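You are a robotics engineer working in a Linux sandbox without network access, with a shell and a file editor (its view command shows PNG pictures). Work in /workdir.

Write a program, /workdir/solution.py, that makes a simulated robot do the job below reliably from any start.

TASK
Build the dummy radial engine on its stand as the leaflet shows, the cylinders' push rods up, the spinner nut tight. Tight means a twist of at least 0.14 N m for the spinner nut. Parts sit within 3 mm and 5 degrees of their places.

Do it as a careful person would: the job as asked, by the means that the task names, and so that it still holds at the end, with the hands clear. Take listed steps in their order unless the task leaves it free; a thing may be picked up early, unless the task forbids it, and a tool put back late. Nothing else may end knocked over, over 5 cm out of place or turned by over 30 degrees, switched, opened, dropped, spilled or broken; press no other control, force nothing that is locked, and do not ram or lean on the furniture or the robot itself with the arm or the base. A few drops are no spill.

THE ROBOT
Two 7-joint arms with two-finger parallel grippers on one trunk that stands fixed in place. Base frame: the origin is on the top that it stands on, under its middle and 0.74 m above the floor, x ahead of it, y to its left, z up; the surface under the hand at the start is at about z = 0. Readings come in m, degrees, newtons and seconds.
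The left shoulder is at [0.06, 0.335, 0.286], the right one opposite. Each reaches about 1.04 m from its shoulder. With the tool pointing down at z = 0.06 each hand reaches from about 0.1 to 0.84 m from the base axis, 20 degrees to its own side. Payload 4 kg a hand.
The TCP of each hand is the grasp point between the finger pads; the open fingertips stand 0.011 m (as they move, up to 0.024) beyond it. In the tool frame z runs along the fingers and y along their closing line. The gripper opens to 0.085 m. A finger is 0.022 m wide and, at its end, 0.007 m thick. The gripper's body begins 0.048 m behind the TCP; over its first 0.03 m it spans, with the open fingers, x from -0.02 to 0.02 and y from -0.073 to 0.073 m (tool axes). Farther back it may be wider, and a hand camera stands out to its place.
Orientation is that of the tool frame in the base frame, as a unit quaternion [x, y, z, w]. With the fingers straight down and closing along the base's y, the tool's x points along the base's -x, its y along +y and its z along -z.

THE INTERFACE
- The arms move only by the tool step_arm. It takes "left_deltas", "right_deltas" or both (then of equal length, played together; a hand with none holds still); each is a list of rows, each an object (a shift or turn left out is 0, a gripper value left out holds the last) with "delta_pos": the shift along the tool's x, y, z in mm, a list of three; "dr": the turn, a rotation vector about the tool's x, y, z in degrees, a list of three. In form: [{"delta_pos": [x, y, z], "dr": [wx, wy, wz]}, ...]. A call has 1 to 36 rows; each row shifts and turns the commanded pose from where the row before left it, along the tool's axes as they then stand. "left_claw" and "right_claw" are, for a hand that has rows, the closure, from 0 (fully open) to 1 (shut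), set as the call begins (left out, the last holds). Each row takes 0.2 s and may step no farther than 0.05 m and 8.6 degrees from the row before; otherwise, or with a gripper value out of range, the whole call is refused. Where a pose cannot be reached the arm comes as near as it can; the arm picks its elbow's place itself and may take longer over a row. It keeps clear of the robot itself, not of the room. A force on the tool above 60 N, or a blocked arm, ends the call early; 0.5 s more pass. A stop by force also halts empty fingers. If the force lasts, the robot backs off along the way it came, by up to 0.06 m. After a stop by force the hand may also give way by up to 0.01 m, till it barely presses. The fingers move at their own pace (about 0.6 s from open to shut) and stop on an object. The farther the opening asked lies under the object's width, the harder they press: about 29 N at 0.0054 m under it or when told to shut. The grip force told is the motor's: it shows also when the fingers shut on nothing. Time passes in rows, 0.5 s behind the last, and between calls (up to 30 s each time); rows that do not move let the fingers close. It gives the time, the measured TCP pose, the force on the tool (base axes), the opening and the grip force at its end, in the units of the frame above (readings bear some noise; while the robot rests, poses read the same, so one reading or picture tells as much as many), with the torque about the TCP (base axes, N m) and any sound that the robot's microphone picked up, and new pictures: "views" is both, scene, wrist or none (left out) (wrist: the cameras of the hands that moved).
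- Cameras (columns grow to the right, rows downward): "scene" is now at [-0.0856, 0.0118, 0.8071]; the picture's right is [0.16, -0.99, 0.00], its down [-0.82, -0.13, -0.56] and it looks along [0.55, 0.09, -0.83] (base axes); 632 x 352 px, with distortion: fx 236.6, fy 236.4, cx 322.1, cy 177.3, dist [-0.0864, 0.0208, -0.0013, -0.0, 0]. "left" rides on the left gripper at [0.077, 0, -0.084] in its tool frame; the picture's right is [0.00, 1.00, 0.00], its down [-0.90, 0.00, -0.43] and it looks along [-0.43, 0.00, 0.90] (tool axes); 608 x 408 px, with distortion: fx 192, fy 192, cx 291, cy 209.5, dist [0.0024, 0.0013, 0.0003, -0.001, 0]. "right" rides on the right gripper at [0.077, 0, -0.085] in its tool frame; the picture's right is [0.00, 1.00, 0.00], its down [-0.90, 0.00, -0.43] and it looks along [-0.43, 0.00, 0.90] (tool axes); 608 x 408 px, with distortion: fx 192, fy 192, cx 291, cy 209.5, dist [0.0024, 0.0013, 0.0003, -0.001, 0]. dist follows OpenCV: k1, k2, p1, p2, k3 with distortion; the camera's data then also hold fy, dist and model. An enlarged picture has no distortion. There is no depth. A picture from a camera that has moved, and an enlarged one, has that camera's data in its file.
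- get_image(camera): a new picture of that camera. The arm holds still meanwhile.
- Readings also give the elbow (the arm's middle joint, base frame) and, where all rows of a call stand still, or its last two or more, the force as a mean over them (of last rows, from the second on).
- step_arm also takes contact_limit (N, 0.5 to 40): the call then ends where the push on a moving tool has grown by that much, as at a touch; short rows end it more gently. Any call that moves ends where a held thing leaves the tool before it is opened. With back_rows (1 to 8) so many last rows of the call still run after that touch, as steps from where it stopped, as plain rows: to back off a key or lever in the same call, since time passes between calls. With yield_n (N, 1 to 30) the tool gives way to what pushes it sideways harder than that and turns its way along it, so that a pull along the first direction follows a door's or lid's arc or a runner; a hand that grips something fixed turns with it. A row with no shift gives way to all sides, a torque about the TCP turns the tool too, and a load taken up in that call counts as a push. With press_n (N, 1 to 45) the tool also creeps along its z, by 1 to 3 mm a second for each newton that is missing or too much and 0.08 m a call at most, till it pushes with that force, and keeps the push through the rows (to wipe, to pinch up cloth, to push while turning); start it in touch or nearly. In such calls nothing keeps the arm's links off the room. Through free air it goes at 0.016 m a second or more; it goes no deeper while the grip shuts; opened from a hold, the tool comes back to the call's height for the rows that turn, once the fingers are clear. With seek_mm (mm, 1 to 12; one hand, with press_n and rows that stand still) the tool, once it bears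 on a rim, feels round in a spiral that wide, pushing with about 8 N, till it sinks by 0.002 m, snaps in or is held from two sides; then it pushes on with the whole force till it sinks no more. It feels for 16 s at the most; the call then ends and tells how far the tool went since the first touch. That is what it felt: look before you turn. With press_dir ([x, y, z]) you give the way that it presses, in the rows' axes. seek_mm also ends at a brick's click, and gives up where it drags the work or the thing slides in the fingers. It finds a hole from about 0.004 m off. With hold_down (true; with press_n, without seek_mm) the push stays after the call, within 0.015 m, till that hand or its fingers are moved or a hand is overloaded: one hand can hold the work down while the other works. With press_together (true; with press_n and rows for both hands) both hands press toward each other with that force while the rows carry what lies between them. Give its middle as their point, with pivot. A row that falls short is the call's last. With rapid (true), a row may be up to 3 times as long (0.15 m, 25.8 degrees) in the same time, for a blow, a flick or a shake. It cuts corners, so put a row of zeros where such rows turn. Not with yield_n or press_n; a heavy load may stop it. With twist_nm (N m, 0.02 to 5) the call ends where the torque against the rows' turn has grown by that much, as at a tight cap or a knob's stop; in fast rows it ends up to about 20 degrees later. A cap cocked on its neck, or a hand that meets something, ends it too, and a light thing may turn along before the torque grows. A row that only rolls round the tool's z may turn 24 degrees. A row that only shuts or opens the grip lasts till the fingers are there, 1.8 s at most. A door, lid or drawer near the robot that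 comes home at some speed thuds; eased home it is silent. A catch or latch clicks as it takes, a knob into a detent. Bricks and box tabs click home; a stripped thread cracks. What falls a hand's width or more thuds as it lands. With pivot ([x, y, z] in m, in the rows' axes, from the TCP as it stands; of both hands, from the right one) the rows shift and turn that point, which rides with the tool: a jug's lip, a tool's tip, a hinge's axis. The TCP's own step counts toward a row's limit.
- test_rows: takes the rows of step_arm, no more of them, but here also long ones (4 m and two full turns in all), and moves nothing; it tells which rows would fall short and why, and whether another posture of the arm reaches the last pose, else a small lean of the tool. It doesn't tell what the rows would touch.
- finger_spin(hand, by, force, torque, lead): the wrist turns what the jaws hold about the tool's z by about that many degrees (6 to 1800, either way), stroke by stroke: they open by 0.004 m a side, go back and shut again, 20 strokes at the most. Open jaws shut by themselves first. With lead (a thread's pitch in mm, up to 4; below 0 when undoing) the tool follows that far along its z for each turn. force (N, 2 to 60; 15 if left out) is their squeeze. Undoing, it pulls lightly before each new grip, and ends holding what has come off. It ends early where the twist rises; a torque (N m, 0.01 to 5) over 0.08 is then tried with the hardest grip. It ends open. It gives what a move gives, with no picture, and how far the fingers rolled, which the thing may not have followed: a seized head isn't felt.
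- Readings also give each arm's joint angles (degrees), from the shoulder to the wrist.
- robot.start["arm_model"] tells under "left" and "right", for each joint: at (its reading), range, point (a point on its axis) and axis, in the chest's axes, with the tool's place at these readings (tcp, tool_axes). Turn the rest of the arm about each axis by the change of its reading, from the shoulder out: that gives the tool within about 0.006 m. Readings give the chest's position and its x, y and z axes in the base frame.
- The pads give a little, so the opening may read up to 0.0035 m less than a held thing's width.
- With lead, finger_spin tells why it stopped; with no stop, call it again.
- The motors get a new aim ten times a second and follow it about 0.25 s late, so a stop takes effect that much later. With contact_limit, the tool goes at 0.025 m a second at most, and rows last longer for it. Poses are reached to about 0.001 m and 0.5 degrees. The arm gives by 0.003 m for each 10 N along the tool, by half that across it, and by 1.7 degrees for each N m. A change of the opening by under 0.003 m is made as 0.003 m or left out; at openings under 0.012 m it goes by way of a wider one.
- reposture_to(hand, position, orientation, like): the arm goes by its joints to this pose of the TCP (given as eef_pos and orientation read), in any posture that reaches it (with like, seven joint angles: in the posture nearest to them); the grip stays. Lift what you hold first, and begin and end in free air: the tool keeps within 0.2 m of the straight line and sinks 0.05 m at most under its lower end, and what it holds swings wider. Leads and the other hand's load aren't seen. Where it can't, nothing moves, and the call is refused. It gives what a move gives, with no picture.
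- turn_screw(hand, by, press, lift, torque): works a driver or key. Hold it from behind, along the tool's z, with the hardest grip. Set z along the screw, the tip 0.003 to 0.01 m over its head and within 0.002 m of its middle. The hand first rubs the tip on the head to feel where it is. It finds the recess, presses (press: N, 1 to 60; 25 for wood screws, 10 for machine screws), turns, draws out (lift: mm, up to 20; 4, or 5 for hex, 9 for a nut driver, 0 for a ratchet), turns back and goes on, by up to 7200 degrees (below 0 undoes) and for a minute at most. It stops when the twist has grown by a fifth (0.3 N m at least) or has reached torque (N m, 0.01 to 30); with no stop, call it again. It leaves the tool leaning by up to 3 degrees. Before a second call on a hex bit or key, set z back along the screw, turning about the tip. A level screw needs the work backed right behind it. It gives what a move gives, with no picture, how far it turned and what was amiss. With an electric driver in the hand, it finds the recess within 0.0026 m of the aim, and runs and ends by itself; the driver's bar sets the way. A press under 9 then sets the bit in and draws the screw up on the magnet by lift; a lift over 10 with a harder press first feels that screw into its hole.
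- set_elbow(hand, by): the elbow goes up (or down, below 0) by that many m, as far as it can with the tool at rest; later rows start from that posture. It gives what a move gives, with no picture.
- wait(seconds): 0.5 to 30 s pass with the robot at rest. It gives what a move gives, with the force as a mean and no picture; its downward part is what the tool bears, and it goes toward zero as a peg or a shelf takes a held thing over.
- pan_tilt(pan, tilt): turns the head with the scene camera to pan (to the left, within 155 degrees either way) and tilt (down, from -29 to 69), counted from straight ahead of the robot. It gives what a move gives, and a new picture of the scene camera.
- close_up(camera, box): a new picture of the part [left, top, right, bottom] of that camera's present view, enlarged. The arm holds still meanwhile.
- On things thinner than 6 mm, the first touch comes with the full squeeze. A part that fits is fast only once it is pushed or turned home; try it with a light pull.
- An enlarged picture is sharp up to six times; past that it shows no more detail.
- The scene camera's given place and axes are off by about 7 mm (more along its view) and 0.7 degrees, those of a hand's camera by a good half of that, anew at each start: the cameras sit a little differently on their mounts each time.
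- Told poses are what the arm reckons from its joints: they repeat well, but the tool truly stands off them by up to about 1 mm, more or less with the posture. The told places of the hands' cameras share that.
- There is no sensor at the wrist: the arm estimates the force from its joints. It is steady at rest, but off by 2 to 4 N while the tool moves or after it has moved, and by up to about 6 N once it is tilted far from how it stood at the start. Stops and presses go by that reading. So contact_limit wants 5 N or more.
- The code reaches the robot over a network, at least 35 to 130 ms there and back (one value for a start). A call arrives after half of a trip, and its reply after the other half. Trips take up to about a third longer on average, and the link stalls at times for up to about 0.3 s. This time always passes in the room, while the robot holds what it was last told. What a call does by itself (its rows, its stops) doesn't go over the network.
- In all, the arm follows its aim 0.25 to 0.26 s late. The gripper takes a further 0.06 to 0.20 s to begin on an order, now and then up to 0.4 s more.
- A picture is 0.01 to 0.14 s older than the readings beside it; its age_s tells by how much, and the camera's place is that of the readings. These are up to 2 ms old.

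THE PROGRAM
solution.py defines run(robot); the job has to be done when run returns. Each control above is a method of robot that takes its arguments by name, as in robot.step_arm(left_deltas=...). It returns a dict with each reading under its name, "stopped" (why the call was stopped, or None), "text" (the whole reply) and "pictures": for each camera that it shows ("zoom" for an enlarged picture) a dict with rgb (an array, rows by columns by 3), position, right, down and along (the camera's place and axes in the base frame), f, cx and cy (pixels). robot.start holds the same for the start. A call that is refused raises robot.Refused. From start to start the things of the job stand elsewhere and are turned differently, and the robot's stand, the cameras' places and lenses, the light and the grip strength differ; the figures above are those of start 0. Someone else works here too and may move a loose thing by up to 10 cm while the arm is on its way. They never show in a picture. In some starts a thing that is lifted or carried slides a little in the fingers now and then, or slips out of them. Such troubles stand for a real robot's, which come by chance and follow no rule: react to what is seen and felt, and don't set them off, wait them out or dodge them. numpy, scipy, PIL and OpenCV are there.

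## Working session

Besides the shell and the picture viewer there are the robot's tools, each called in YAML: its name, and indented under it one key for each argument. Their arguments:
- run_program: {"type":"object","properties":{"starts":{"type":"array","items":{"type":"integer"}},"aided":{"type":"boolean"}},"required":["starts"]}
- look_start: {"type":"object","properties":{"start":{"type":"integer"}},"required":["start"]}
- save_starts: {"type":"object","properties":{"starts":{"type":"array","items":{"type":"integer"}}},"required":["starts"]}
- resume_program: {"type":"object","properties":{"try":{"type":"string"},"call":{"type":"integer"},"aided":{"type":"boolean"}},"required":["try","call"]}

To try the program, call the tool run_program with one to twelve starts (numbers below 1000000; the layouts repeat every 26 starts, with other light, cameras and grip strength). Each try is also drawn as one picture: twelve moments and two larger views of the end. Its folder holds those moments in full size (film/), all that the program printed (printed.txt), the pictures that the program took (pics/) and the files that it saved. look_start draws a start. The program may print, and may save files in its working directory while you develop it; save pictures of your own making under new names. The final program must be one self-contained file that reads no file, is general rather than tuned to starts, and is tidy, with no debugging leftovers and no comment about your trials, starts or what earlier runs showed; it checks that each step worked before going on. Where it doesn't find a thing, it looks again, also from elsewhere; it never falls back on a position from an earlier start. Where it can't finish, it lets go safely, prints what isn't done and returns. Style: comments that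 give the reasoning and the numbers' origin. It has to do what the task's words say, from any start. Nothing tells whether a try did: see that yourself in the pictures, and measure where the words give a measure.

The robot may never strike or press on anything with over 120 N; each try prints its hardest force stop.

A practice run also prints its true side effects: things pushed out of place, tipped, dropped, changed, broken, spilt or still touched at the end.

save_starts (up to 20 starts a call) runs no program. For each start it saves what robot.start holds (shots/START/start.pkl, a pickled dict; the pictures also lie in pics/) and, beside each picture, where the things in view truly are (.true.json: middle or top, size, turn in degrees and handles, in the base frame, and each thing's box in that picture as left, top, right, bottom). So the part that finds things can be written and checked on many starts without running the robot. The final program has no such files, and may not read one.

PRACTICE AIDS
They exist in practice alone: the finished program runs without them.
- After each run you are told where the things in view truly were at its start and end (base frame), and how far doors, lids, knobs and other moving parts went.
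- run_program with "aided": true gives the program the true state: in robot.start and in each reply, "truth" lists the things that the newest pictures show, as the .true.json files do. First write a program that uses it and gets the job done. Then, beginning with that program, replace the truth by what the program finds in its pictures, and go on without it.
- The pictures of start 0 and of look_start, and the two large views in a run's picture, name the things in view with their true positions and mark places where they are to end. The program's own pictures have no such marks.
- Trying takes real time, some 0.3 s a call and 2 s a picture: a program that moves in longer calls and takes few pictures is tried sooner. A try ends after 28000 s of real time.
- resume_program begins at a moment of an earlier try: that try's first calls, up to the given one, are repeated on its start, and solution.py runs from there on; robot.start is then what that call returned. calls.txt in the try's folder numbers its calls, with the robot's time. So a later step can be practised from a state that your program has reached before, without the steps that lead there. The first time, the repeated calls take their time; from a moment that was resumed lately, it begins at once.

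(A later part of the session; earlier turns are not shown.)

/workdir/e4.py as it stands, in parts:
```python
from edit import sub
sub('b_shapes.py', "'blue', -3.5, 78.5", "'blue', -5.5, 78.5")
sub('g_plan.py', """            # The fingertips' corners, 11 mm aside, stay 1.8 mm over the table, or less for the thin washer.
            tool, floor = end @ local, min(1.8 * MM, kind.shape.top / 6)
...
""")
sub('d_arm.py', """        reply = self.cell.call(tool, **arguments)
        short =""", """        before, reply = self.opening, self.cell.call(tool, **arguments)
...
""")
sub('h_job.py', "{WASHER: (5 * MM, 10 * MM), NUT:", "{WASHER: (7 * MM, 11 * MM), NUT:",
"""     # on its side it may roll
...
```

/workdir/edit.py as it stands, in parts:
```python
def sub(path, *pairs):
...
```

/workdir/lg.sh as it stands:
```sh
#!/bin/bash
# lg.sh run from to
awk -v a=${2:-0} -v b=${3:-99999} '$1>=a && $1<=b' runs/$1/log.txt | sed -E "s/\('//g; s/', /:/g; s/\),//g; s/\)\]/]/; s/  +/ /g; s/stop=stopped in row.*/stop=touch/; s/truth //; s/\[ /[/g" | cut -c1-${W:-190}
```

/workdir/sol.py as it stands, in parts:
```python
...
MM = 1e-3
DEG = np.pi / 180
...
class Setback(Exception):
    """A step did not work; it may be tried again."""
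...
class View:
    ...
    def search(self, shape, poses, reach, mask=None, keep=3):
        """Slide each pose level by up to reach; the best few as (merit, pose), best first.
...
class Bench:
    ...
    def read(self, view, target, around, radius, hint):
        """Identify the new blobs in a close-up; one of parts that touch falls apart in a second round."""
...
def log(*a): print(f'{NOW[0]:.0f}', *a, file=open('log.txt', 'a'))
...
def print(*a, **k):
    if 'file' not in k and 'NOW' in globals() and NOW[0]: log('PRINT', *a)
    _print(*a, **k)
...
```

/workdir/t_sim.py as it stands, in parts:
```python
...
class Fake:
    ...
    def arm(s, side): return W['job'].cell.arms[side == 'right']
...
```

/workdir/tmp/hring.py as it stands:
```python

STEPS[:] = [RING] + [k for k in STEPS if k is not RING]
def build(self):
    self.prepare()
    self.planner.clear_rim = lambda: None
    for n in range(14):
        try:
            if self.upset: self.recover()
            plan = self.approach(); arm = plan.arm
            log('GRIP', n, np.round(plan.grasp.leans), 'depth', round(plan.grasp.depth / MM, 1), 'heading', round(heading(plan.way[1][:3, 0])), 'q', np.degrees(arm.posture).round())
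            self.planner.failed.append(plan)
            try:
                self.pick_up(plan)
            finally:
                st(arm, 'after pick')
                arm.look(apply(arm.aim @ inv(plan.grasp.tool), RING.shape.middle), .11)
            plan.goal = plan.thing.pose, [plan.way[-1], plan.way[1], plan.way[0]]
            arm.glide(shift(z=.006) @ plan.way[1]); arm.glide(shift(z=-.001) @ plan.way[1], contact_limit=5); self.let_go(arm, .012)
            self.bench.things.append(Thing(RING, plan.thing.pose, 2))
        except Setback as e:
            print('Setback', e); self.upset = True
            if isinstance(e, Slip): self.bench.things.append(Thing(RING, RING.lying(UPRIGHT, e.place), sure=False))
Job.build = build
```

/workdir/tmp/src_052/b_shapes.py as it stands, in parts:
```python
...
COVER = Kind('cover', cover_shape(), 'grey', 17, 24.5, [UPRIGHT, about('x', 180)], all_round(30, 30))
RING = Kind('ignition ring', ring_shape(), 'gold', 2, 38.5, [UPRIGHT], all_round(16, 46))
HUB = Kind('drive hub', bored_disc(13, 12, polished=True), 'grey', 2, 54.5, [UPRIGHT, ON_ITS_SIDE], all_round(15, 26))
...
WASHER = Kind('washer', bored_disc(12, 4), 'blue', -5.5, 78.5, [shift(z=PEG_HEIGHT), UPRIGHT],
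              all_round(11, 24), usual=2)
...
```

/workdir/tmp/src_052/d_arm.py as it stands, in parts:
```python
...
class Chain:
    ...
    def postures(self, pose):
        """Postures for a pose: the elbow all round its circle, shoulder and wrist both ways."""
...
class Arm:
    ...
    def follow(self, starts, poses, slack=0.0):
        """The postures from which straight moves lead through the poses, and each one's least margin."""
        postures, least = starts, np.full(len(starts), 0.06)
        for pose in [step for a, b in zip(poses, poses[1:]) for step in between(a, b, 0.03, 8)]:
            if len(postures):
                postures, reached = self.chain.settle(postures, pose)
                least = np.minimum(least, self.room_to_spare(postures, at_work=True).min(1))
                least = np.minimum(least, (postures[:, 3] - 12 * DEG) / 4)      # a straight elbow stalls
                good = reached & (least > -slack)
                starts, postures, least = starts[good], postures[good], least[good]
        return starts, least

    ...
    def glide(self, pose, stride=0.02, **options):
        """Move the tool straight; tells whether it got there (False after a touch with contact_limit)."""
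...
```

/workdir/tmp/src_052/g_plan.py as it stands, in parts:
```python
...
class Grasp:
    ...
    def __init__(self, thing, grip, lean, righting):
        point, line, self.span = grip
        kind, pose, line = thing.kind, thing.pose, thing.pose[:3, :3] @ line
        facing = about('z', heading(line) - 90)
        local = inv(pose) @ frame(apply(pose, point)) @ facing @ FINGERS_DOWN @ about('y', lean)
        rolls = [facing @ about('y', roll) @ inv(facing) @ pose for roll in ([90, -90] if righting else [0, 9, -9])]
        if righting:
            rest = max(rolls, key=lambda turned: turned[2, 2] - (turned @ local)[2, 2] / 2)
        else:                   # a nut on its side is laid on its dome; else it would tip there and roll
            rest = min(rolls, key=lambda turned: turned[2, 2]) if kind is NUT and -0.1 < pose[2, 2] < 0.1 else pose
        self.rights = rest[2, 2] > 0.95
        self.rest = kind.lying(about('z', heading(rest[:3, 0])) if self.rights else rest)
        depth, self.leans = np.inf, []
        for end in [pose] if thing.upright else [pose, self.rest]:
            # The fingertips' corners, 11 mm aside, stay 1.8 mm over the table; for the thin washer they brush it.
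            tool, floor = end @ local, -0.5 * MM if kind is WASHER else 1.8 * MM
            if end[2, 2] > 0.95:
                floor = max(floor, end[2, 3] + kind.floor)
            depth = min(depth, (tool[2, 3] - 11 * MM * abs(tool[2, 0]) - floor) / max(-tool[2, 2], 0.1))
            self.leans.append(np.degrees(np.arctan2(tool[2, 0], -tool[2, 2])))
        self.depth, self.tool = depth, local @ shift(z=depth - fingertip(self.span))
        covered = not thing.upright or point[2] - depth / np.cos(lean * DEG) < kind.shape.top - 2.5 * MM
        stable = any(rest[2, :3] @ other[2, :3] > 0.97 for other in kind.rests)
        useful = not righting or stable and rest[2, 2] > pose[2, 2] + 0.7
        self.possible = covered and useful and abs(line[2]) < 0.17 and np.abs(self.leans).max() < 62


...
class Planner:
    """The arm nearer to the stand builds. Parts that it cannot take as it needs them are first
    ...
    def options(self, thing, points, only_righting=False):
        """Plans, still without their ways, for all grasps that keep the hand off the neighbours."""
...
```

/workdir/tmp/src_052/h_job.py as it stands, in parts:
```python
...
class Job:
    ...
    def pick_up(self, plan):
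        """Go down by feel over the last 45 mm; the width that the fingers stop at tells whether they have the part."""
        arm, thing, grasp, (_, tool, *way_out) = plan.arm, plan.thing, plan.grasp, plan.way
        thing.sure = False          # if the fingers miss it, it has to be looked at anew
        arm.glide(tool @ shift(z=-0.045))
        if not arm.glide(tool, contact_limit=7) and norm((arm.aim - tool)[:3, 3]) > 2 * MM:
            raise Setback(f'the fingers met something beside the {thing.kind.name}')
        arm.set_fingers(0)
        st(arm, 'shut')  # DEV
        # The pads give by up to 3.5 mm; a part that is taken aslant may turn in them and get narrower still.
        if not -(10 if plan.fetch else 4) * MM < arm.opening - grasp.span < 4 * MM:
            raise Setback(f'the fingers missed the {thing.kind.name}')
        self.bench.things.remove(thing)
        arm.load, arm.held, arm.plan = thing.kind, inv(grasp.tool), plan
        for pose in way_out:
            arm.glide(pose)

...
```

```bash
cd /workdir && W=170 ./lg.sh 053_start410 0 9999 | grep -v "survey\|glide margin\|PLAN" | grep -v "found [0-9]* [^i]" | cut -c1-150
```

```text
3 leaflet 1.59
54 calibrated right [0.97, 0.98, 0.92, 0.91, 0.95, 0.94] [0.92 0.15 0. ] [76.84 0.02 -85.54] [[-2.3 -0.23 -3.99] [0.04 0.31 -0.22]] [[398.04 -157.29 4
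59 leaflet 1.66 [[13.74 -12.45 0. ] [0. 0. -0.]]
59 leaflet 1.74 [[-4.46 -1.73 0. ] [0. 0. 1.4]]
61 found 12 ignition ring yaw -0 up 1.00 m 2.35 [0.781 -0.232 0.005] [ign:3.25] ignition d=[-4.4 -0.1 -0. ] yaw -127.0 tilt 0
100 head 0.6 [-3.5 19.3 0. ]
123 found 25 ignition ring yaw -0 up 1.00 m 2.76 [0.783 -0.233 0.005] [ign:3.81 ign:3.46] ignition d=[-2.1 -0.6 -0. ] yaw -127.0 tilt 0
123 GRIP 0 [15.] depth 11.5 heading 75 q [-2. 76. -11. 13. -5. 91. 89.]
129 shut z=28.4 off=[[0.87 0.09 -2.28] [-0.2 0.19 -0.11]] F=[3. -0.1 1. ] w=44.0 stop=None
131 ! step_arm stopped in row 3 (right hand): the held thing left the tool; the commanded pose is now the measured one None [(array([0.782, -0.235, 0.
131 after pick z=75.7 off=[[0. 0. 0.] [0. -0. -0.]] F=[1.7 0.3 -2.6] w=0.0 stop=touch
131 PRINT Setback the ignition ring slipped out
139 found 27 ignition ring yaw 0 up 1.00 m 2.62 [0.788 -0.233 0.005] [ign:3.51 ign:3.51] ignition d=[-2.1 -0.3 -0. ] yaw -125.0 tilt 0
144 found 29 ignition ring yaw 0 up 1.00 m 2.78 [0.788 -0.233 0.005] [ign:3.82 ign:3.47] ignition d=[-1.9 -0.1 -0. ] yaw -125.0 tilt 0
144 GRIP 1 [15.] depth 11.5 heading 30 q [6. 56. 4. 56. -12. 55. 32.]
150 shut z=25.8 off=[[-0.24 0.12 0.12] [-0.14 0.08 0.17]] F=[1.4 0.5 -2.4] w=11.6 stop=None
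150 after pick z=25.8 off=[[-0.24 0.12 0.12] [-0.14 0.08 0.17]] F=[1.4 0.5 -2.4] w=11.6 stop=None
150 PRINT Setback the fingers missed the ignition ring
157 found 31 ignition ring yaw 0 up 1.00 m 2.65 [0.781 -0.218 0.005] [ign:3.53 ign:1.45] ignition d=[-2. 0.3 0. ] yaw -114.0 tilt 0
163 found 33 ignition ring yaw -0 up 1.00 m 2.79 [0.781 -0.218 0.005] [ign:3.84 ign:3.49] ignition d=[-1.6 0.2 -0. ] yaw -114.0 tilt 0
163 GRIP 2 [15.] depth 11.5 heading -30 q [17. 56. 11. 58. -2. 54. -26.]
169 shut z=26.3 off=[[-0.24 -0.26 -0.4 ] [0.2 -0.06 -0.05]] F=[1.6 2.3 -1.9] w=11.6 stop=None
169 after pick z=26.3 off=[[-0.24 -0.26 -0.4 ] [0.2 -0.06 -0.05]] F=[1.6 2.3 -1.9] w=11.6 stop=None
169 PRINT Setback the fingers missed the ignition ring
177 found 35 ignition ring yaw 0 up 1.00 m 2.62 [0.774 -0.233 0.005] [ign:3.49 ign:1.36] ignition d=[-2.5 -0.4 -0. ] yaw -124.0 tilt 0
182 found 37 ignition ring yaw -0 up 1.00 m 2.78 [0.775 -0.234 0.005] [ign:3.83 ign:3.48] ignition d=[-2. -0.9 -0. ] yaw -124.0 tilt 0
182 GRIP 3 [-0.] depth 14.0 heading -90 q [11. 76. 43. 9. -41. 97. -79.]
188 shut z=24.0 off=[[-0.38 0.18 -0.13] [-0.24 -0.08 -0. ]] F=[1.4 0.5 -0.6] w=45.6 stop=None
190 after pick z=103.1 off=[[-0.38 0.78 0.77] [-0.08 -0.08 -0.08]] F=[1.7 1.2 -0.4] w=45.6 stop=None
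200 found 39 ignition ring yaw 0 up 1.00 m 2.77 [0.774 -0.233 0.005] [ign:3.82 ign:3.47] ignition d=[-2.2 -1.1 -0. ] yaw -124.0 tilt 0
200 GRIP 4 [0.] depth 14.0 heading -165 q [14. 79. 96. 12. -94. 102. -151.]
206 shut z=24.1 off=[[0.15 -0.06 -0.23] [0.08 0.24 0.07]] F=[1.3 1.5 -1. ] w=45.2 stop=None
208 after pick z=103.5 off=[[0.98 0.68 0.37] [0.08 0.24 0.07]] F=[0.4 -0.2 -3.1] w=45.2 stop=None
210 ! step_arm stopped in row 4 (right hand): the held thing left the tool; the commanded pose is now the measured one None [(array([0.774, -0.233, 0.
210 PRINT Setback the ignition ring slipped out
224 found 41 ignition ring yaw 0 up 1.00 m 2.63 [0.774 -0.233 0.005] [ign:3.5 ign:3.5] ignition d=[-1.8 -0.2 -0. ] yaw -121.0 tilt 0
239 found 43 ignition ring yaw 0 up 1.00 m 2.70 [0.774 -0.233 0.005] [ign:3.75 ign:3.4] ignition d=[-2.2 -0.2 -0. ] yaw -121.0 tilt 0
239 GRIP 5 [0.] depth 14.0 heading 135 q [10. 75. 29. 13. -27. 94. 146.]
245 shut z=23.6 off=[[0.18 -0.6 0.27] [0.11 -0.04 -0.23]] F=[0.6 0.9 -1.4] w=44.4 stop=None
246 after pick z=103.7 off=[[0.04 -0.46 0.17] [0.11 -0.04 -0.08]] F=[1.3 2.3 -1.3] w=44.4 stop=None
254 found 45 ignition ring yaw 0 up 1.00 m 2.73 [0.774 -0.233 0.005] [ign:3.78 ign:3.43] ignition d=[-2.2 -0.2 -0. ] yaw -120.0 tilt 0
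254 GRIP 6 [0.] depth 14.0 heading 120 q [10. 75. 30. 13. -28. 94. 116.]
260 shut z=24.2 off=[[0.54 -0.15 -0.33] [-0.06 -0.1 -0.1 ]] F=[1.7 0.5 -1.8] w=46.1 stop=None
262 after pick z=103.6 off=[[0.27 -0.89 0.27] [0.1 -0.06 -0.1 ]] F=[1.4 1.5 -1.4] w=46.1 stop=None
271 found 47 ignition ring yaw 0 up 1.00 m 2.78 [0.774 -0.234 0.005] [ign:3.83 ign:3.48] ignition d=[-1.7 0.1 -0. ] yaw -120.0 tilt 0
271 GRIP 7 [-0.] depth 14.0 heading 75 q [11. 74. 30. 14. -29. 94. 71.]
277 shut z=24.1 off=[[0.24 -0.12 -0.23] [-0.07 0.09 -0.21]] F=[2. -0.1 -0.2] w=44.4 stop=None
278 after pick z=103.4 off=[[-1.18 -0.77 0.47] [-0.09 -0.07 -0.05]] F=[1. 1.4 -2.3] w=44.4 stop=None
288 found 49 ignition ring yaw 0 up 1.00 m 2.79 [0.774 -0.234 0.005] [ign:3.84 ign:3.49] ignition d=[-1. 0.3 -0. ] yaw -120.0 tilt 0
288 GRIP 8 [0.] depth 14.0 heading 15 q [10. 74. 29. 13. -28. 94. 26.]
294 shut z=24.2 off=[[-0.41 -0.65 -0.33] [-0.21 -0.14 -0.06]] F=[2.1 1.5 -0.6] w=44.4 stop=None
295 after pick z=104.7 off=[[-0.58 -0.38 -0.83] [-0.23 -0.03 -0.06]] F=[1.4 -0.1 -3.6] w=44.4 stop=None
305 found 51 ignition ring yaw 0 up 1.00 m 2.81 [0.774 -0.234 0.005] [ign:3.86 ign:3.51] ignition d=[-1.6 -0.3 -0. ] yaw -120.0 tilt 0
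305 GRIP 9 [-0.] depth 14.0 heading -45 q [10. 75. 32. 13. -31. 94. -34.]
311 shut z=23.9 off=[[-0.46 0.03 -0.03] [0.11 -0.04 -0.23]] F=[1.1 0.7 -1.5] w=44.4 stop=None
313 after pick z=104.6 off=[[-0.39 0.52 -0.73] [0.11 -0.04 -0.23]] F=[1. 0.6 -2. ] w=44.4 stop=None
322 found 53 ignition ring yaw 0 up 1.00 m 2.79 [0.774 -0.235 0.005] [ign:3.84 ign:3.49] ignition d=[-2.3 -0.6 -0. ] yaw -120.0 tilt 0
322 GRIP 10 [0.] depth 14.0 heading -105 q [12. 75. 42. 13. -40. 95. -93.]
328 shut z=23.8 off=[[-0.21 0.4 0.07] [0. 0. -0.14]] F=[0.7 1. -1.7] w=44.4 stop=None
329 after pick z=104.6 off=[[0.64 0.48 -0.73] [0. 0. -0.14]] F=[1.9 0.1 -1.9] w=44.4 stop=None
339 found 55 ignition ring yaw 0 up 1.00 m 2.76 [0.773 -0.234 0.005] [ign:3.81 ign:3.46] ignition d=[-2.1 -0.3 -0. ] yaw -120.0 tilt 0
339 GRIP 11 [0.] depth 14.0 heading -165 q [12. 75. 44. 15. -42. 94. -152.]
345 shut z=23.7 off=[[0.65 0.48 0.17] [0.11 0.01 -0.17]] F=[1.8 -1. -1.3] w=44.4 stop=None
347 after pick z=104.5 off=[[0.34 0.08 -0.63] [0.11 0.01 -0.17]] F=[2.2 -0.1 -1. ] w=44.4 stop=None
371 found 57 ignition ring yaw 0 up 1.00 m 2.77 [0.774 -0.234 0.005] [ign:3.82 ign:3.47] ignition d=[-2.3 -0.6 -0. ] yaw -120.0 tilt 0
391 found 59 ignition ring yaw 0 up 1.00 m 2.77 [0.774 -0.234 0.005] [ign:3.82 ign:3.47] ignition d=[-2.3 -0.8 -0. ] yaw -120.0 tilt 0
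391 GRIP 12 [0.] depth 14.0 heading -165 q [9. 74. 14. 13. -14. 93. -171.]
401 shut z=23.9 off=[[0.09 0.15 -0.03] [0.11 0.01 -0.17]] F=[-0.5 0. -0.5] w=44.4 stop=None
402 after pick z=103.6 off=[[0.98 0.69 0.27] [0.1 0.13 -0.17]] F=[1.6 -0.1 -2.1] w=44.4 stop=None
414 found 62 ignition ring yaw 0 up 1.00 m 2.75 [0.773 -0.233 0.005] [ign:3.8 ign:3.45] ignition d=[-3.5 -0.3 -0. ] yaw -120.0 tilt 0
414 GRIP 13 [-30.] depth 9.8 heading -135 q [1. 51. 11. 77. -49. 43. -96.]
421 shut z=27.1 off=[[0.03 -0.15 -0.77] [0.1 -0.04 -0.19]] F=[2.1 -0.1 -1.5] w=44.4 stop=None
422 after pick z=106.3 off=[[0.55 0.42 -0.15] [-0.04 0.02 -0.16]] F=[0.3 -0.4 -1.5] w=44.4 stop=None
427 PRINT The engine is built and its nut is tight.
```

```bash
cd /workdir && python - <<'E'
import glob,re,numpy as np
o=[]
for f in glob.glob('runs/0[3-5]*_start*/log.txt'):
    for l in open(f):
        m=re.search(r' shut z=\S+ off=\[\[([^\]]*)\]',l)
        if m: o.append((np.linalg.norm([float(x) for x in m.group(1).split()]),f.split('/')[1],l[:110].strip()))
o.sort(reverse=True); print(len(o)); 
for x in o[:25]: print(round(x[0],1),x[1],x[2])
E
cat > e5.py <<'E'
from edit import sub
sub('b_shapes.py', "'gold', 2, 38.5,", "'gold', 0.3, 38.5,")
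sub('g_plan.py', """            # The fingertips' corners, 11 mm aside, stay 1.8 mm over the table; for the thin washer they brush it.
            tool, floor = end @ local, -0.5 * MM if kind is WASHER else 1.8 * MM
""", """            # The fingertips' corners, 11 mm aside, stay 1.8 mm over the table. Washer and ring have
            # only 3 and 6 mm of straight side, so for them the fingertips may brush it.
            tool, floor = end @ local, -0.5 * MM if kind in (WASHER, RING) else 1.8 * MM
""")
E
python e5.py
python - <<'E'
s=open('/workdir/tmp/hring.py').read()
s=s.replace("    for n in range(14):\n        try:\n","""    options = Planner.options; want = {}
    Planner.options = lambda s, t, p, only_righting=False: (q for q in options(s, t, p, only_righting) if round(q.grasp.leans[0]) == want['lean'])
    for n, lean in enumerate([15, 15, 15, 15, 30, 30, 30, 15, 15, 45, 45, -15, 30, 15]):
        want['lean'] = lean
        try:
""")
open('/workdir/tmp/hring.py','w').write(s)
E
./build.sh tmp/hring.py
```

```text
1268
3.7 035_start247 507 shut z=30.0 off=[[ 2.48 -0.12 -2.7 ] [0.29 0.01 0.31]] F=[-0.7 -0.3  2.9] w=44.1 stop=None
2.4 053_start410 129 shut z=28.4 off=[[ 0.87  0.09 -2.28] [-0.2   0.19 -0.11]] F=[ 3.  -0.1  1. ] w=44.0 stop=None
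2.3 050_start398 724 shut z=27.0 off=[[ 0.13 -0.72 -2.22] [ 0.08 -0.08 -0.16]] F=[0.5 1.7 0.9] w=0.0 stop=None
2.2 050_start398 649 shut z=26.8 off=[[ 0.61  0.78 -2.02] [ 0.2   0.11 -0.1 ]] F=[1.3 0.7 0.6] w=0.0 stop=None
2.2 050_start398 774 shut z=27.0 off=[[ 0.27  0.15 -2.22] [-0.11 -0.11  0.  ]] F=[0.8 0.5 0.9] w=0.0 stop=None
1.5 035_start239 402 shut z=31.9 off=[[-0.94 -0.61 -0.93] [0.23 0.06 0.02]] F=[-0.3 -0.7  1.7] w=25.9 stop=None
1.4 042_start1016 428 shut z=42.1 off=[[ 0.33  0.12 -1.36] [-0.11 -0.   -0.34]] F=[-2.7  0.7  3. ] w=30.0 stop=None
1.2 046_start378 244 shut z=29.9 off=[[ 0.53 -0.1  -1.11] [0.09 0.14 0.17]] F=[0.4 0.5 2.5] w=25.7 stop=None
1.2 045_start358 659 shut z=26.4 off=[[ 0.03 -0.47 -1.11] [ 0.06 -0.32  0.1 ]] F=[-0.1 -1.8  1. ] w=33.6 stop=None
1.2 033_start11 646 shut z=32.3 off=[[-0.55  0.67 -0.83] [-0.27 -0.01 -0.07]] F=[-2.5  0.8  1. ] w=24.7 stop=None
1.1 035_start253 204 shut z=31.2 off=[[-0.6  -0.84 -0.3 ] [ 0.05 -0.04  0.1 ]] F=[-0.9  0.   0.4] w=25.6 stop=None
1.1 035_start238 596 shut z=27.6 off=[[0.19 0.35 0.99] [ 0.06  0.02 -0.22]] F=[-0.3 -1.2  0.8] w=25.9 stop=None
1.1 034_start210 234 shut z=29.5 off=[[-0.72  0.27 -0.72] [ 0.1  -0.05  0.19]] F=[ 0.4  2.6 -1.2] w=25.7 stop=None
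1.0 050_start393 451 shut z=40.2 off=[[0.32 0.75 0.57] [0.02 0.26 0.08]] F=[-1.5  0.9 -0.8] w=30.1 stop=None
1.0 048_start384 341 shut z=26.4 off=[[-0.76 -0.09  0.62] [ 0.03 -0.25 -0.13]] F=[ 1.2 -0.8  2. ] w=26.0 stop=None
1.0 042_start1016 160 shut z=25.0 off=[[-0.92 -0.33  0.02] [-0.14  0.09  0.06]] F=[-2.   0.9  0.6] w=63.2 stop=None
1.0 046_start372 532 shut z=43.2 off=[[ 0.76 -0.57 -0.22] [-0.01 -0.08  0.08]] F=[-0.3  0.2  0.4] w=29.9 stop=None
1.0 033_start24 110 shut z=23.9 off=[[-0.44  0.26 -0.83] [0.1  0.05 0.22]] F=[-0.6  0.   1.9] w=0.0 stop=None
1.0 050_start399 539 shut z=27.1 off=[[ 0.13 -0.68 -0.68] [-0.06  0.05 -0.14]] F=[ 2.5  3.1 -0.1] w=46.1 stop=None
1.0 050_start397 342 shut z=27.9 off=[[-0.37 -0.03  0.88] [-0.29  0.14 -0.2 ]] F=[0.  0.5 2.4] w=25.5 stop=None
1.0 046_start372 637 shut z=25.9 off=[[-0.9  -0.18  0.26] [ 0.    0.   -0.15]] F=[ 0.1 -0.2  0.8] w=24.1 stop=None
0.9 042_start1080 583 shut z=26.2 off=[[ 0.91 -0.26 -0.04] [-0.09  0.24  0.09]] F=[0.5 0.2 0.6] w=24.0 stop=None
0.9 034_start212 332 shut z=29.4 off=[[-0.55  0.41 -0.63] [-0.16  0.01  0.08]] F=[-0.3  1.  -0.7] w=25.5 stop=None
0.9 034_start230 546 shut z=26.2 off=[[-0.02  0.3   0.88] [-0.06  0.1  -0.17]] F=[-1.6  0.3  0.3] w=25.9 stop=None
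0.9 046_start384 352 shut z=30.1 off=[[ 0.39  0.7  -0.44] [ 0.18  0.07 -0.01]] F=[1.8 0.8 2.3] w=25.6 stop=None
```

run_program:
  starts: [410]
  aided: true

```text
start 410: the program ran to its end; ended at 379 s after 234 calls; force stops 0; side effects: none; picture: runs/054_start410/film.png
truly, at the start (base frame, m): finned cylinder middle [0.21, -0.041, 0.015], turned 153.0 degrees; finned cylinder middle [-0.026, -0.197, 0.015], turned -94.0 degrees; finned cylinder middle [0.255, -0.174, 0.015], turned 91.0 degrees; finned cylinder middle [0.103, -0.166, 0.015], turned -178.0 degrees; finned cylinder middle [0.255, -0.318, 0.015], turned 158.0 degrees; finned cylinder middle [0.367, -0.297, 0.015], turned -30.0 degrees; finned cylinder middle [0.179, -0.247, 0.015], turned 112.0 degrees; crankcase cover middle [0.584, -0.101, 0.015], turned -8.0 degrees; ignition ring middle [0.785, -0.232, 0.005], turned -127.0 degrees; drive hub middle [0.586, -0.176, 0.006], turned 65.0 degrees; wooden propeller middle [0.438, -0.365, 0.006], turned 0.0 degrees; propeller washer middle [0.678, -0.261, 0.016], turned -25.0 degrees; spinner nut middle [0.713, -0.085, 0.013], turned -46.0 degrees; leaflet middle [0.499, 0.109, 0.133], turned -14.0 degrees
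truly, at the end (base frame, m): finned cylinder middle [0.21, -0.041, 0.015], turned 153.0 degrees; finned cylinder middle [-0.026, -0.197, 0.015], turned -94.0 degrees; finned cylinder middle [0.255, -0.174, 0.015], turned 91.0 degrees; finned cylinder middle [0.103, -0.166, 0.015], turned -178.0 degrees; finned cylinder middle [0.255, -0.318, 0.015], turned 158.0 degrees; finned cylinder middle [0.367, -0.297, 0.015], turned -30.0 degrees; finned cylinder middle [0.179, -0.247, 0.015], turned 112.0 degrees; crankcase cover middle [0.584, -0.101, 0.015], turned -8.0 degrees; ignition ring middle [0.792, -0.232, 0.005], turned -127.0 degrees; drive hub middle [0.586, -0.176, 0.006], turned 65.0 degrees; wooden propeller middle [0.438, -0.365, 0.006], turned 0.0 degrees; propeller washer middle [0.678, -0.261, 0.016], turned -25.0 degrees; spinner nut middle [0.713, -0.085, 0.013], turned -46.0 degrees
The engine is built and its nut is tight.
```

```bash
cd /workdir && W=170 ./lg.sh 054_start410 0 9999 | grep "GRIP\|shut\|after pick\|!" | cut -c1-130; W=170 ./lg.sh 050_start398 630 800 | grep "PLAN\|shut\|!\|PRINT\|found.*washer" | cut -c1-170
```

```text
111 GRIP 0 [15.] depth 13.3 heading 75 q [1. 75. 11. 14. -25. 92. 92.]
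117 shut z=24.0 off=[[0.23 -0.42 0.27] [0.02 -0.09 -0.17]] F=[1. -0.4 -1.7] w=45.6 stop=None
118 after pick z=104.5 off=[[-0.09 -0.19 -0.33] [0.09 -0.18 -0.16]] F=[1.3 -0.7 -2.1] w=45.6 stop=None
127 GRIP 1 [15.] depth 13.3 heading 15 q [11. 56. 17. 58. -26. 56. 40.]
133 shut z=24.2 off=[[-0.07 0.08 -0.01] [-0.24 0.04 0.02]] F=[0.5 -0.3 -2.2] w=45.6 stop=None
135 after pick z=103.6 off=[[-0.66 -0.15 0.45] [-0.24 0.04 0.02]] F=[0.5 0.9 -2.1] w=45.6 stop=None
144 GRIP 2 [15.] depth 13.3 heading -45 q [23. 59. 25. 53. -14. 59. -35.]
151 shut z=23.9 off=[[-0.4 -0.39 0.21] [0.14 0.01 -0.13]] F=[0.2 0.9 -0.5] w=45.6 stop=None
152 after pick z=104.2 off=[[0.01 0.39 0.01] [0.14 0.01 -0.13]] F=[1.4 0.2 -0.8] w=45.6 stop=None
160 GRIP 3 [15.] depth 13.3 heading -60 q [22. 68. 26. 33. -10. 77. -70.]
166 shut z=24.9 off=[[0.47 -0.19 -0.6 ] [0.21 -0.13 0.09]] F=[0.4 0.6 0.8] w=45.6 stop=None
168 after pick z=104.7 off=[[0.64 0.4 -0.34] [0.1 -0.08 0.18]] F=[0.4 0.1 -1.2] w=45.6 stop=None
180 GRIP 4 [30.] depth 11.8 heading 0 q [15. 46. 8. 87. -0. 17. -11.]
186 shut z=25.4 off=[[0.18 -0.17 -0.73] [-0.03 0.27 0.11]] F=[0.7 0.3 0.6] w=45.2 stop=None
187 after pick z=104.4 off=[[-0.4 -0.07 0.09] [-0.14 0.02 0.08]] F=[1.3 -0.4 -1.6] w=45.2 stop=None
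200 GRIP 5 [30.] depth 11.8 heading 75 q [-10. 58. -8. 61. -27. 52. 82.]
206 shut z=24.2 off=[[-0.07 0.05 0.51] [0.16 -0.1 -0.07]] F=[1.4 1. -0.9] w=45.2 stop=None
208 after pick z=104.8 off=[[0.11 0.29 -0.08] [0.14 -0.25 -0.08]] F=[0.3 -1. -2.4] w=45.2 stop=None
217 GRIP 6 [30.] depth 11.8 heading 60 q [-10. 58. -6. 60. -28. 53. 82.]
223 shut z=24.9 off=[[-0.09 0.15 -0.31] [0.11 -0.09 0.06]] F=[0.5 -0.4 -1.2] w=45.6 stop=None
224 after pick z=104.0 off=[[-0.69 -0.33 0.38] [0.07 -0.24 0.04]] F=[3. -0.5 -2. ] w=45.6 stop=None
238 GRIP 7 [15.] depth 13.3 heading 0 q [8. 55. 5. 59. -9. 51. 13.]
244 shut z=23.9 off=[[-0.32 -0.21 0.23] [-0.01 0.17 0.11]] F=[0.9 0.7 -0.8] w=45.6 stop=None
246 after pick z=104.1 off=[[-0.56 -0.21 -0.04] [-0.01 0.17 0.11]] F=[1.3 0.2 -1.5] w=45.6 stop=None
256 GRIP 8 [15.] depth 13.3 heading -60 q [19. 62. 13. 43. 2. 67. -59.]
262 shut z=24.1 off=[[0.21 0.36 0.16] [0.25 0.12 -0.06]] F=[0.2 0.2 0.2] w=45.6 stop=None
263 after pick z=104.2 off=[[0.32 0.41 0.09] [0.25 0.12 -0.06]] F=[2.2 0.8 -1.2] w=45.6 stop=None
274 GRIP 9 [45.] depth 11.2 heading -30 q [29. 53. 5. 87. 71. 35. -117.]
280 shut z=23.5 off=[[0.01 -0. -0.02] [-0.13 0.07 0.06]] F=[0.9 1.3 0. ] w=45.6 stop=None
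281 after pick z=103.8 off=[[0.7 0.18 0.25] [-0.13 0.07 0.06]] F=[1.9 -0.7 -1.1] w=45.6 stop=None
300 GRIP 10 [45.] depth 11.2 heading 45 q [-36. 64. -48. 86. 10. 16. 56.]
306 shut z=23.5 off=[[-0.14 -0.1 -0.17] [-0.19 -0.02 0.01]] F=[1.1 0.1 -0.6] w=45.2 stop=None
308 after pick z=103.4 off=[[-0.11 -0.24 0. ] [-0.15 -0.12 0.02]] F=[0.4 0.4 -1.4] w=45.2 stop=None
322 GRIP 11 [-15.] depth 13.3 heading 120 q [10. 70. -26. 29. 40. 82. 96.]
328 shut z=24.2 off=[[-0.39 -0.08 0.11] [-0.04 0.02 -0.09]] F=[0.2 1.5 -1.7] w=45.6 stop=None
329 after pick z=104.1 off=[[0.6 -0.2 -0.05] [-0.04 0.02 -0.09]] F=[1.9 0.3 -1.9] w=45.6 stop=None
339 GRIP 12 [30.] depth 11.8 heading 60 q [-17. 70. -33. 40. 1. 68. 81.]
346 shut z=24.8 off=[[-0.26 -0.24 -0.29] [0.13 0.08 0.16]] F=[1.8 -0.2 -1.2] w=45.6 stop=None
347 after pick z=104.5 off=[[0.1 -0.23 0.26] [0.18 -0.02 0.18]] F=[1. 0. -0.9] w=45.6 stop=None
359 GRIP 13 [15.] depth 13.3 heading 0 q [-2. 57. -21. 58. 20. 52. -2.]
365 shut z=23.9 off=[[-0.26 0.24 0.24] [-0.01 0.06 0.11]] F=[1.1 0.5 -2.5] w=45.6 stop=None
366 after pick z=104.4 off=[[-0.23 -0.36 -0.26] [-0.01 0.06 0.11]] F=[0.9 0. -2. ] w=45.6 stop=None
643 found 87 washer yaw -0 up 1.00 m 2.79 [0.266 0.299 0.002] [was:3.84 was:3.48 was:2.63] propelle d=[1.8 -0.2 -0. ] yaw -169.0 tilt 0
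649 shut z=26.8 off=[[0.61 0.78 -2.02] [0.2 0.11 -0.1 ]] F=[1.3 0.7 0.6] w=0.0 stop=None
649 PRINT Setback: the fingers missed the washer.
664 found 89 washer yaw 0 up 1.00 m 2.67 [0.253 0.307 0.002] [was:3.57 was:2.7 was:1.86] propelle d=[0.1 0.1 -0. ] yaw -176.0 tilt 0
664 PLAN washer right [0.253 0.307 0.002] span 24 leans [0.] open 40 cost 144 fetch 
679 found 91 washer yaw 0 up 1.00 m 2.77 [0.254 0.307 0.002] [was:3.82 was:3.49 was:2.58] propelle d=[1. 0.2 -0. ] yaw -176.0 tilt 0
685 shut z=24.9 off=[[0.45 -0.12 -0.12] [-0.11 -0.11 0.11]] F=[0.2 0.5 -2.1] w=23.9 stop=None
686 ! step_arm stopped in row 2 (right hand): the force on the tool passed its limit at 60 N (the readings are from after the stop); the commanded pose is now the measure
686 PRINT Setback: the washer slipped out.
703 found 93 washer yaw 0 up 1.00 m 2.65 [0.254 0.293 0.002] [was:3.55 was:3.54 was:2.66] propelle d=[-0.2 -0. -0. ] yaw -172.0 tilt 0
703 PLAN washer right [0.254 0.293 0.002] span 24 leans [0.] open 40 cost 144 fetch 
718 found 95 washer yaw 0 up 1.00 m 2.79 [0.255 0.293 0.002] [was:3.84 was:3.49 was:2.57] propelle d=[0.7 0.1 -0. ] yaw -172.0 tilt 0
724 shut z=27.0 off=[[0.13 -0.72 -2.22] [0.08 -0.08 -0.16]] F=[0.5 1.7 0.9] w=0.0 stop=None
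724 PRINT Setback: the fingers missed the washer.
742 found 97 washer yaw 0 up 1.00 m 2.68 [0.245 0.294 0.002] [was:3.58 was:3.58 was:2.65] propelle d=[0.7 -0.3 -0. ] yaw -168.0 tilt 0
742 PLAN washer right [0.245 0.294 0.002] span 24 leans [0.] open 40 cost 144 fetch 
767 found 99 washer yaw 0 up 1.00 m 2.83 [0.245 0.294 0.002] [was:3.88 was:3.55 was:2.61] propelle d=[1.4 0.5 -0. ] yaw -168.0 tilt 0
774 shut z=27.0 off=[[0.27 0.15 -2.22] [-0.11 -0.11 0. ]] F=[0.8 0.5 0.9] w=0.0 stop=None
774 PRINT Setback: the fingers missed the washer.
790 found 101 washer yaw -0 up 1.00 m 2.65 [0.244 0.312 0.002] [was:3.55 was:2.67 was:1.89] propelle d=[0.4 0.2 -0. ] yaw -147.0 tilt 0
790 PLAN washer right [0.244 0.312 0.002] span 24 leans [0.] open 40 cost 144 fetch 
```

```bash
cd /workdir && cat > e6.py <<'E'
from edit import sub
sub('d_arm.py', "(postures[:, 3] - 12 * DEG) / 4)      # a straight elbow stalls", "(postures[:, 3] - 18 * DEG) / 4)      # a straight elbow stalls")
sub('h_job.py', """        if not arm.glide(tool, contact_limit=7) and norm((arm.aim - tool)[:3, 3]) > 2 * MM:
            raise Setback(f'the fingers met something beside the {thing.kind.name}')
""", """        arm.glide(tool, contact_limit=7)
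        if norm((arm.pose - tool)[:3, 3]) > 2 * MM:
            raise Setback(f'the fingers did not get down beside the {thing.kind.name}')
""")
E
python e6.py && ./build.sh && head -30 t_sim.py && (time python t_sim.py 0 12 0 > tmp/s1.txt 2>&1 &  python t_sim.py 13 25 0 > tmp/s2.txt 2>&1; wait); tail -n 30 tmp/s1.txt tmp/s2.txt | cut -c1-220
```

```text
"""Kinematic stand-in for the robot: finds planning dead ends. usage: t_sim.py first last [pslip] [v]"""
import pickle, time, sys, copy, traceback
import importlib, os
sol = importlib.import_module(os.environ.get('SOL', 'sol'))
globals().update({k: v for k, v in vars(sol).items() if not k.startswith('__')})
import builtins; print = builtins.print
ST = pickle.load(open('/workdir/tmp/stands.pkl', 'rb'))
EV = []; W = {}
class Lost(Exception): pass
for n in 'log st log_held log_fitted snapshot log_survey'.split(): setattr(sol, n, lambda *a, **k: None)
sol.print = lambda *a: EV.append('<' + ' '.join(map(str, a)).replace('Setback: ', '').replace('the ', '')[:60] + '>')
def log_plan(p):
    g = p.grasp
    EV.append(f"{p.thing.kind.name[:4]}{'' if p.arm is W['job'].builder else '(H)'}" + ('DRAG' if g is None else f"{g.leans[0]:+.0f}{'F' * p.fetch}{'' if g.rights else 'L'}{'d' * (len(p.way) > 3)}" + f"@{p.goal[0][0,3]:.2f},{p.goal[0][1,3]:.2f}" * p.fetch))
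sol.log_plan = log_plan
Cell.call = sol._call
def free_place(kind, pose, others):
    room = W['true']; body = apply(pose, kind.shape.cloud)
    pts = np.vstack([apply(t.pose, t.kind.shape.cloud) for t in others] + [apply(room.stand, FOOT.cloud)] + [apply(p, s.cloud) for s, p in W['peg']])
    feet = min(norm((body - a.chain.points[1])[:, :2], axis=1).min() for a in W['job'].cell.arms)
    return (KDTree(pts).query(body)[0].min() > 0.004 and FOOT.gap(apply(inv(room.stand), body)).min() > .002 and STAND.gap(apply(inv(room.stand), body)).min() > 0.002
            and room.gap(body).min() > 0 and feet > 0.06 and room.inside_table(body).min() > -0.01)
class Fake:
    class Refused(Exception): pass
    def __init__(s, k, rng):
        s.start = pickle.load(open(f'/workdir/shots/{k}/start.pkl', 'rb')); s.rng = rng; s.t = 0; s.slip_at = None
        s.r = {a: b for a, b in s.start.items() if a != 'pictures'}
    def arm(s, side): return W['job'].cell.arms[side == 'right']
    def put(s, side, q):
        T = s.arm(side).chain.forward(q[None])[0][0]
==> tmp/s1.txt <==
0 L0 ok odd=0 n=23 t=716 cpu=50 | cyli+0F@0.27,-0.03 cyli+0 cyli+0 cyli+0 cyli+0 cyli+0 cyli+0 [moved cyli [ 0.39 -0.13]] cyli+0 cyli+0 [moved cyli [0.68 0.15]] cyli+0F@0.65,0.36 cyli+0 cove+0 igni+0 driv+15 prop+30 sq22
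1 L1 ok odd=0 n=21 t=703 cpu=19 | cyli+0 cyli+0 cyli+0 cyli+0 cyli+0 cyli+15 cyli+30F@0.64,0.22 cyli+0 cove+15 igni+0 driv+15 [moved driv [0.06 0.19]] driv+30 [moved driv [0.11 0.22]] driv+30 prop+0 sq10s wash+30 spin-30
2 L2 ok odd=0 n=21 t=694 cpu=14 | cyli+15Fd@0.31,-0.02 cyli+0 cyli+0 cyli+0 cyli+0 cyli+0 cyli+0 [moved cyli [ 0.31 -0.22]] cyli+0 cyli+0F@0.28,0.02 [moved cyli [0.26 0.13]] cyli+0 cove+0 igni+15 driv+0 prop+0 sq16s wash
3 L3 ok odd=0 n=21 t=752 cpu=19 | driv+0F@0.63,0.15 propDRAG cyli+0 [moved cyli [0.53 0.12]] cyli+0 cyli+0 cyli+0 cyli+0 cyli-15 cyli+15 cyli+30F@0.71,0.25 cyli+0 cove+15 igni+30 driv+0 prop+0 sq12s wash+15 spin-30F@0.57
4 L4 ok odd=0 n=19 t=802 cpu=29 | spin(H)+15FLd@0.61,0.20 propDRAG cyli+0 cyli+0 cyli+0 cyli+0 cyli+0 cyli+15 cyli-15 cove+15 igni+45 driv+30 prop+0 sq18s wash+30 spin+0FL@0.60,0.19 spin+60F@0.60,0.21 spin+0 sq32s
5 L5 ok odd=0 n=22 t=760 cpu=19 | driv+0F@0.66,0.27 prop(H)DRAG cyli+0 [moved cyli [0.41 0.34]] [moved cyli [0.47 0.27]] cyli-15d cyli+0 cyli+0 cyli+0 cyli+0 cyli+0 cyli+15F@0.65,0.17 cyli+0 cove+0 igni+15 driv+0 prop+15
6 L6 ok odd=0 n=23 t=778 cpu=27 | cyli+0 [moved cyli [0.65 0.2 ]] cyli+0 cyli+0 cyli+15 cyli+15 cyli+0F@0.64,0.29 cyli+0 cyli+0 cyli+15F@0.66,0.21 cyli+0 [moved cyli [0.72 0.26]] cyli+0 cove+15 igni+0 driv+0 prop+0 sq15s
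7 L7 ok odd=0 n=25 t=830 cpu=32 | cyli+0 cyli+0F@0.46,0.34 propDRAG cyli+0 cyli+0 [moved cyli [0.62 0.36]] cyli+0 cyli+0 cyli+0 cyli+0 cyli+0 cove+15 igni+45 [moved igni [0.04 0.25]] igni(H)-15F@0.60,0.18 (route 4s) igni
8 L8 ok odd=0 n=22 t=741 cpu=18 | spin+15FLd@0.55,0.32 cyli+0 cyli+0 cyli+0 cyli+0 cyli+0 cyli+15 [moved cyli [0.54 0.09]] cyli+15 cyli+0 cove+15 igni+30 driv+0 prop+0 [moved prop [0.29 0.3 ]] prop+15 sq21s wash+30 spin+
9 L9 ok odd=0 n=24 t=808 cpu=32 | driv+0F@0.48,0.21 cyli+15Fd@0.42,0.33 cyli+0 cyli+0 cyli+0 cyli+0 cyli+0 cyli+0 cyli+0 cove+15 [moved cove [0.01 0.17]] cove+30 (route 9s) igni+30 driv+0 prop(H)+0Fd@0.51,0.15 [moved pro
10 L10 ok odd=0 n=21 t=739 cpu=21 | cyli+0 cyli+0 cyli+0 [moved cyli [0.69 0.17]] cyli+0 cyli+0 cyli+15 cyli+15 cyli+15 cove+15 igni+30 driv+0 driv+0 driv+0 prop+0 sq12s wash+30 spin+0FL@0.25,0.07 spin-45F@0.60,0.15 spin
11 L11 ok odd=0 n=21 t=757 cpu=20 | cyli+15Fd@0.28,0.10 [moved cyli [0.49 0.33]] cyli+0F@0.27,0.09 cyli+0 cyli+0 [moved cyli [0.65 0.34]] cyli+0 cyli+0 cyli+0 cyli+0 cyli+0 cyli+15 cove+15 igni+15 driv+0 prop+15d sq21s w

==> tmp/s2.txt <==
13 L13 ok odd=0 n=26 t=840 cpu=27 | cyli+0F@0.27,-0.09 cyli+0F@0.22,-0.05 cyli+0 cyli+0 cyli+0 cyli+0 cyli+30F@0.28,-0.07 cyli+0 cyli+45F@0.26,-0.07 cyli+0 cyli-30F@0.26,-0.06 cyli+0 cove+0 igni+30 driv+15 [moved driv [ 
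14 L14 ok odd=0 n=19 t=751 cpu=17 | spin+15FLd@0.62,0.29 cyli+0 cyli+0 cyli+0 cyli+0 cyli+0 cyli-15 cyli-15 cove+30 igni+15 driv+0 prop+0 sq29s wash+15 spin-30F@0.63,0.21 spin+0 [moved spin [0.69 0.22]] spin+0 sq17s
15 L15 ok odd=0 n=18 t=674 cpu=16 | cyli+0 propDRAG cyli+0 cyli+0 cyli+0 cyli+0 cyli+0 cyli+30F@0.65,0.22 cyli+0 cove+15 igni+0 driv+15 prop+0 sq12s wash+0 spin+60F@0.63,0.24 spin+0 sq14s
16 L16 FAIL no washer can be found and reached [] odd=1 n=18 t=449 cpu=17 | cyli+15F@0.67,0.32 cyli+0 cyli+0 cyli+0 cyli+0 cyli+0 cyli+15 cyli+30F@0.64,0.20 [moved cyli [0.92 0.34]] cyli+30F@0.63,0.20 cyli+0 cove+0 igni+
17 L17 ok odd=0 n=23 t=754 cpu=22 | cyli+0d cyli+0 [moved cyli [ 0.23 -0.11]] cyli+0 cyli+0 cyli+15 cyli+0F@0.65,-0.13 cyli+0 cyli+30F@0.63,-0.12 [moved cyli [ 0.22 -0.32]] cyli+30F@0.62,-0.12 cyli+0 cyli+30F@0.63,-0.18 
18 L18 ok odd=0 n=19 t=733 cpu=14 | driv+0F@0.63,0.24 propDRAG cyli+0 cyli+0 cyli+0 cyli+0 cyli+15 cyli-15 cyli+15F@0.71,0.29 cyli+0 cove+0 igni+0 driv+0 prop+0 sq11s wash+15 spin-30F@0.39,0.39 spin+0 sq16s
19 L19 ok odd=0 n=24 t=832 cpu=29 | cyli+30Fd@0.61,-0.23 [moved cyli [ 0.37 -0.32]] [moved cyli [ 0.34 -0.33]] cyli+0 cyli+0 cyli-15 cyli+15F@0.63,-0.27 cyli+0 cyli+30F@0.64,-0.27 cyli+0 cyli+30F@0.63,-0.21 cyli+0 cyli+4
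20 L20 ok odd=0 n=26 t=841 cpu=32 | cyli+0 cyli+0 [moved cyli [ 0.29 -0.19]] cyli(H)+15Fd@0.24,-0.09 cyli+0 cyli+15 cyli-15 cyli+30F@0.26,-0.04 [moved cyli [ 0.07 -0.08]] cyli+45F@0.25,-0.08 cyli+0 cyli+30F@0.26,-0.04 cy
21 L21 ok odd=0 n=21 t=742 cpu=19 | cyli+0 [moved cyli [0.7  0.25]] cyli+0 cyli+0 cyli+0 [moved cyli [0.68 0.34]] cyli+0 cyli+0 cyli+0 cyli-15 cyli+45F@0.67,0.29 cyli+0 cove+15 igni+0 driv+45 prop+0 sq14s wash+30 spin-30
22 L22 ok odd=0 n=22 t=745 cpu=19 | cyli+0F@0.63,0.26 cyli+0 cyli+0 cyli+0 cyli+0 [moved cyli [0.4  0.36]] cyli+0 cyli+0 cyli+0 cyli+0 cove+15 [moved cove [0.13 0.14]] cove+15 igni+30 driv+15 prop+15 sq20s wash+30 spin+0
23 L23 ok odd=0 n=20 t=748 cpu=24 | driv+0F@0.60,0.24 cyli+0F@0.67,0.28 cyli+0 spin+0FL@0.71,0.13 cyli+0 cyli+0 cyli+0 cyli+0 cyli+0 cyli+0 cove+0 igni+30 (route 4s) driv+0 prop+0 sq20s wash+15 spin-30F@0.63,0.12 spin+0 
24 L24 ok odd=0 n=22 t=743 cpu=17 | cyli+0F@0.68,0.35 cyli+0 cyli+0 cyli+0 cyli+0 cyli+0 cyli-15 cyli+30F@0.67,0.19 [moved cyli [0.81 0.28]] cyli+30F@0.67,0.19 cyli+0 [moved cyli [0.63 0.15]] cyli+0 cove+15 igni+30 driv+
real	5m10.287s
user	4m58.635s
sys	0m3.620s
```

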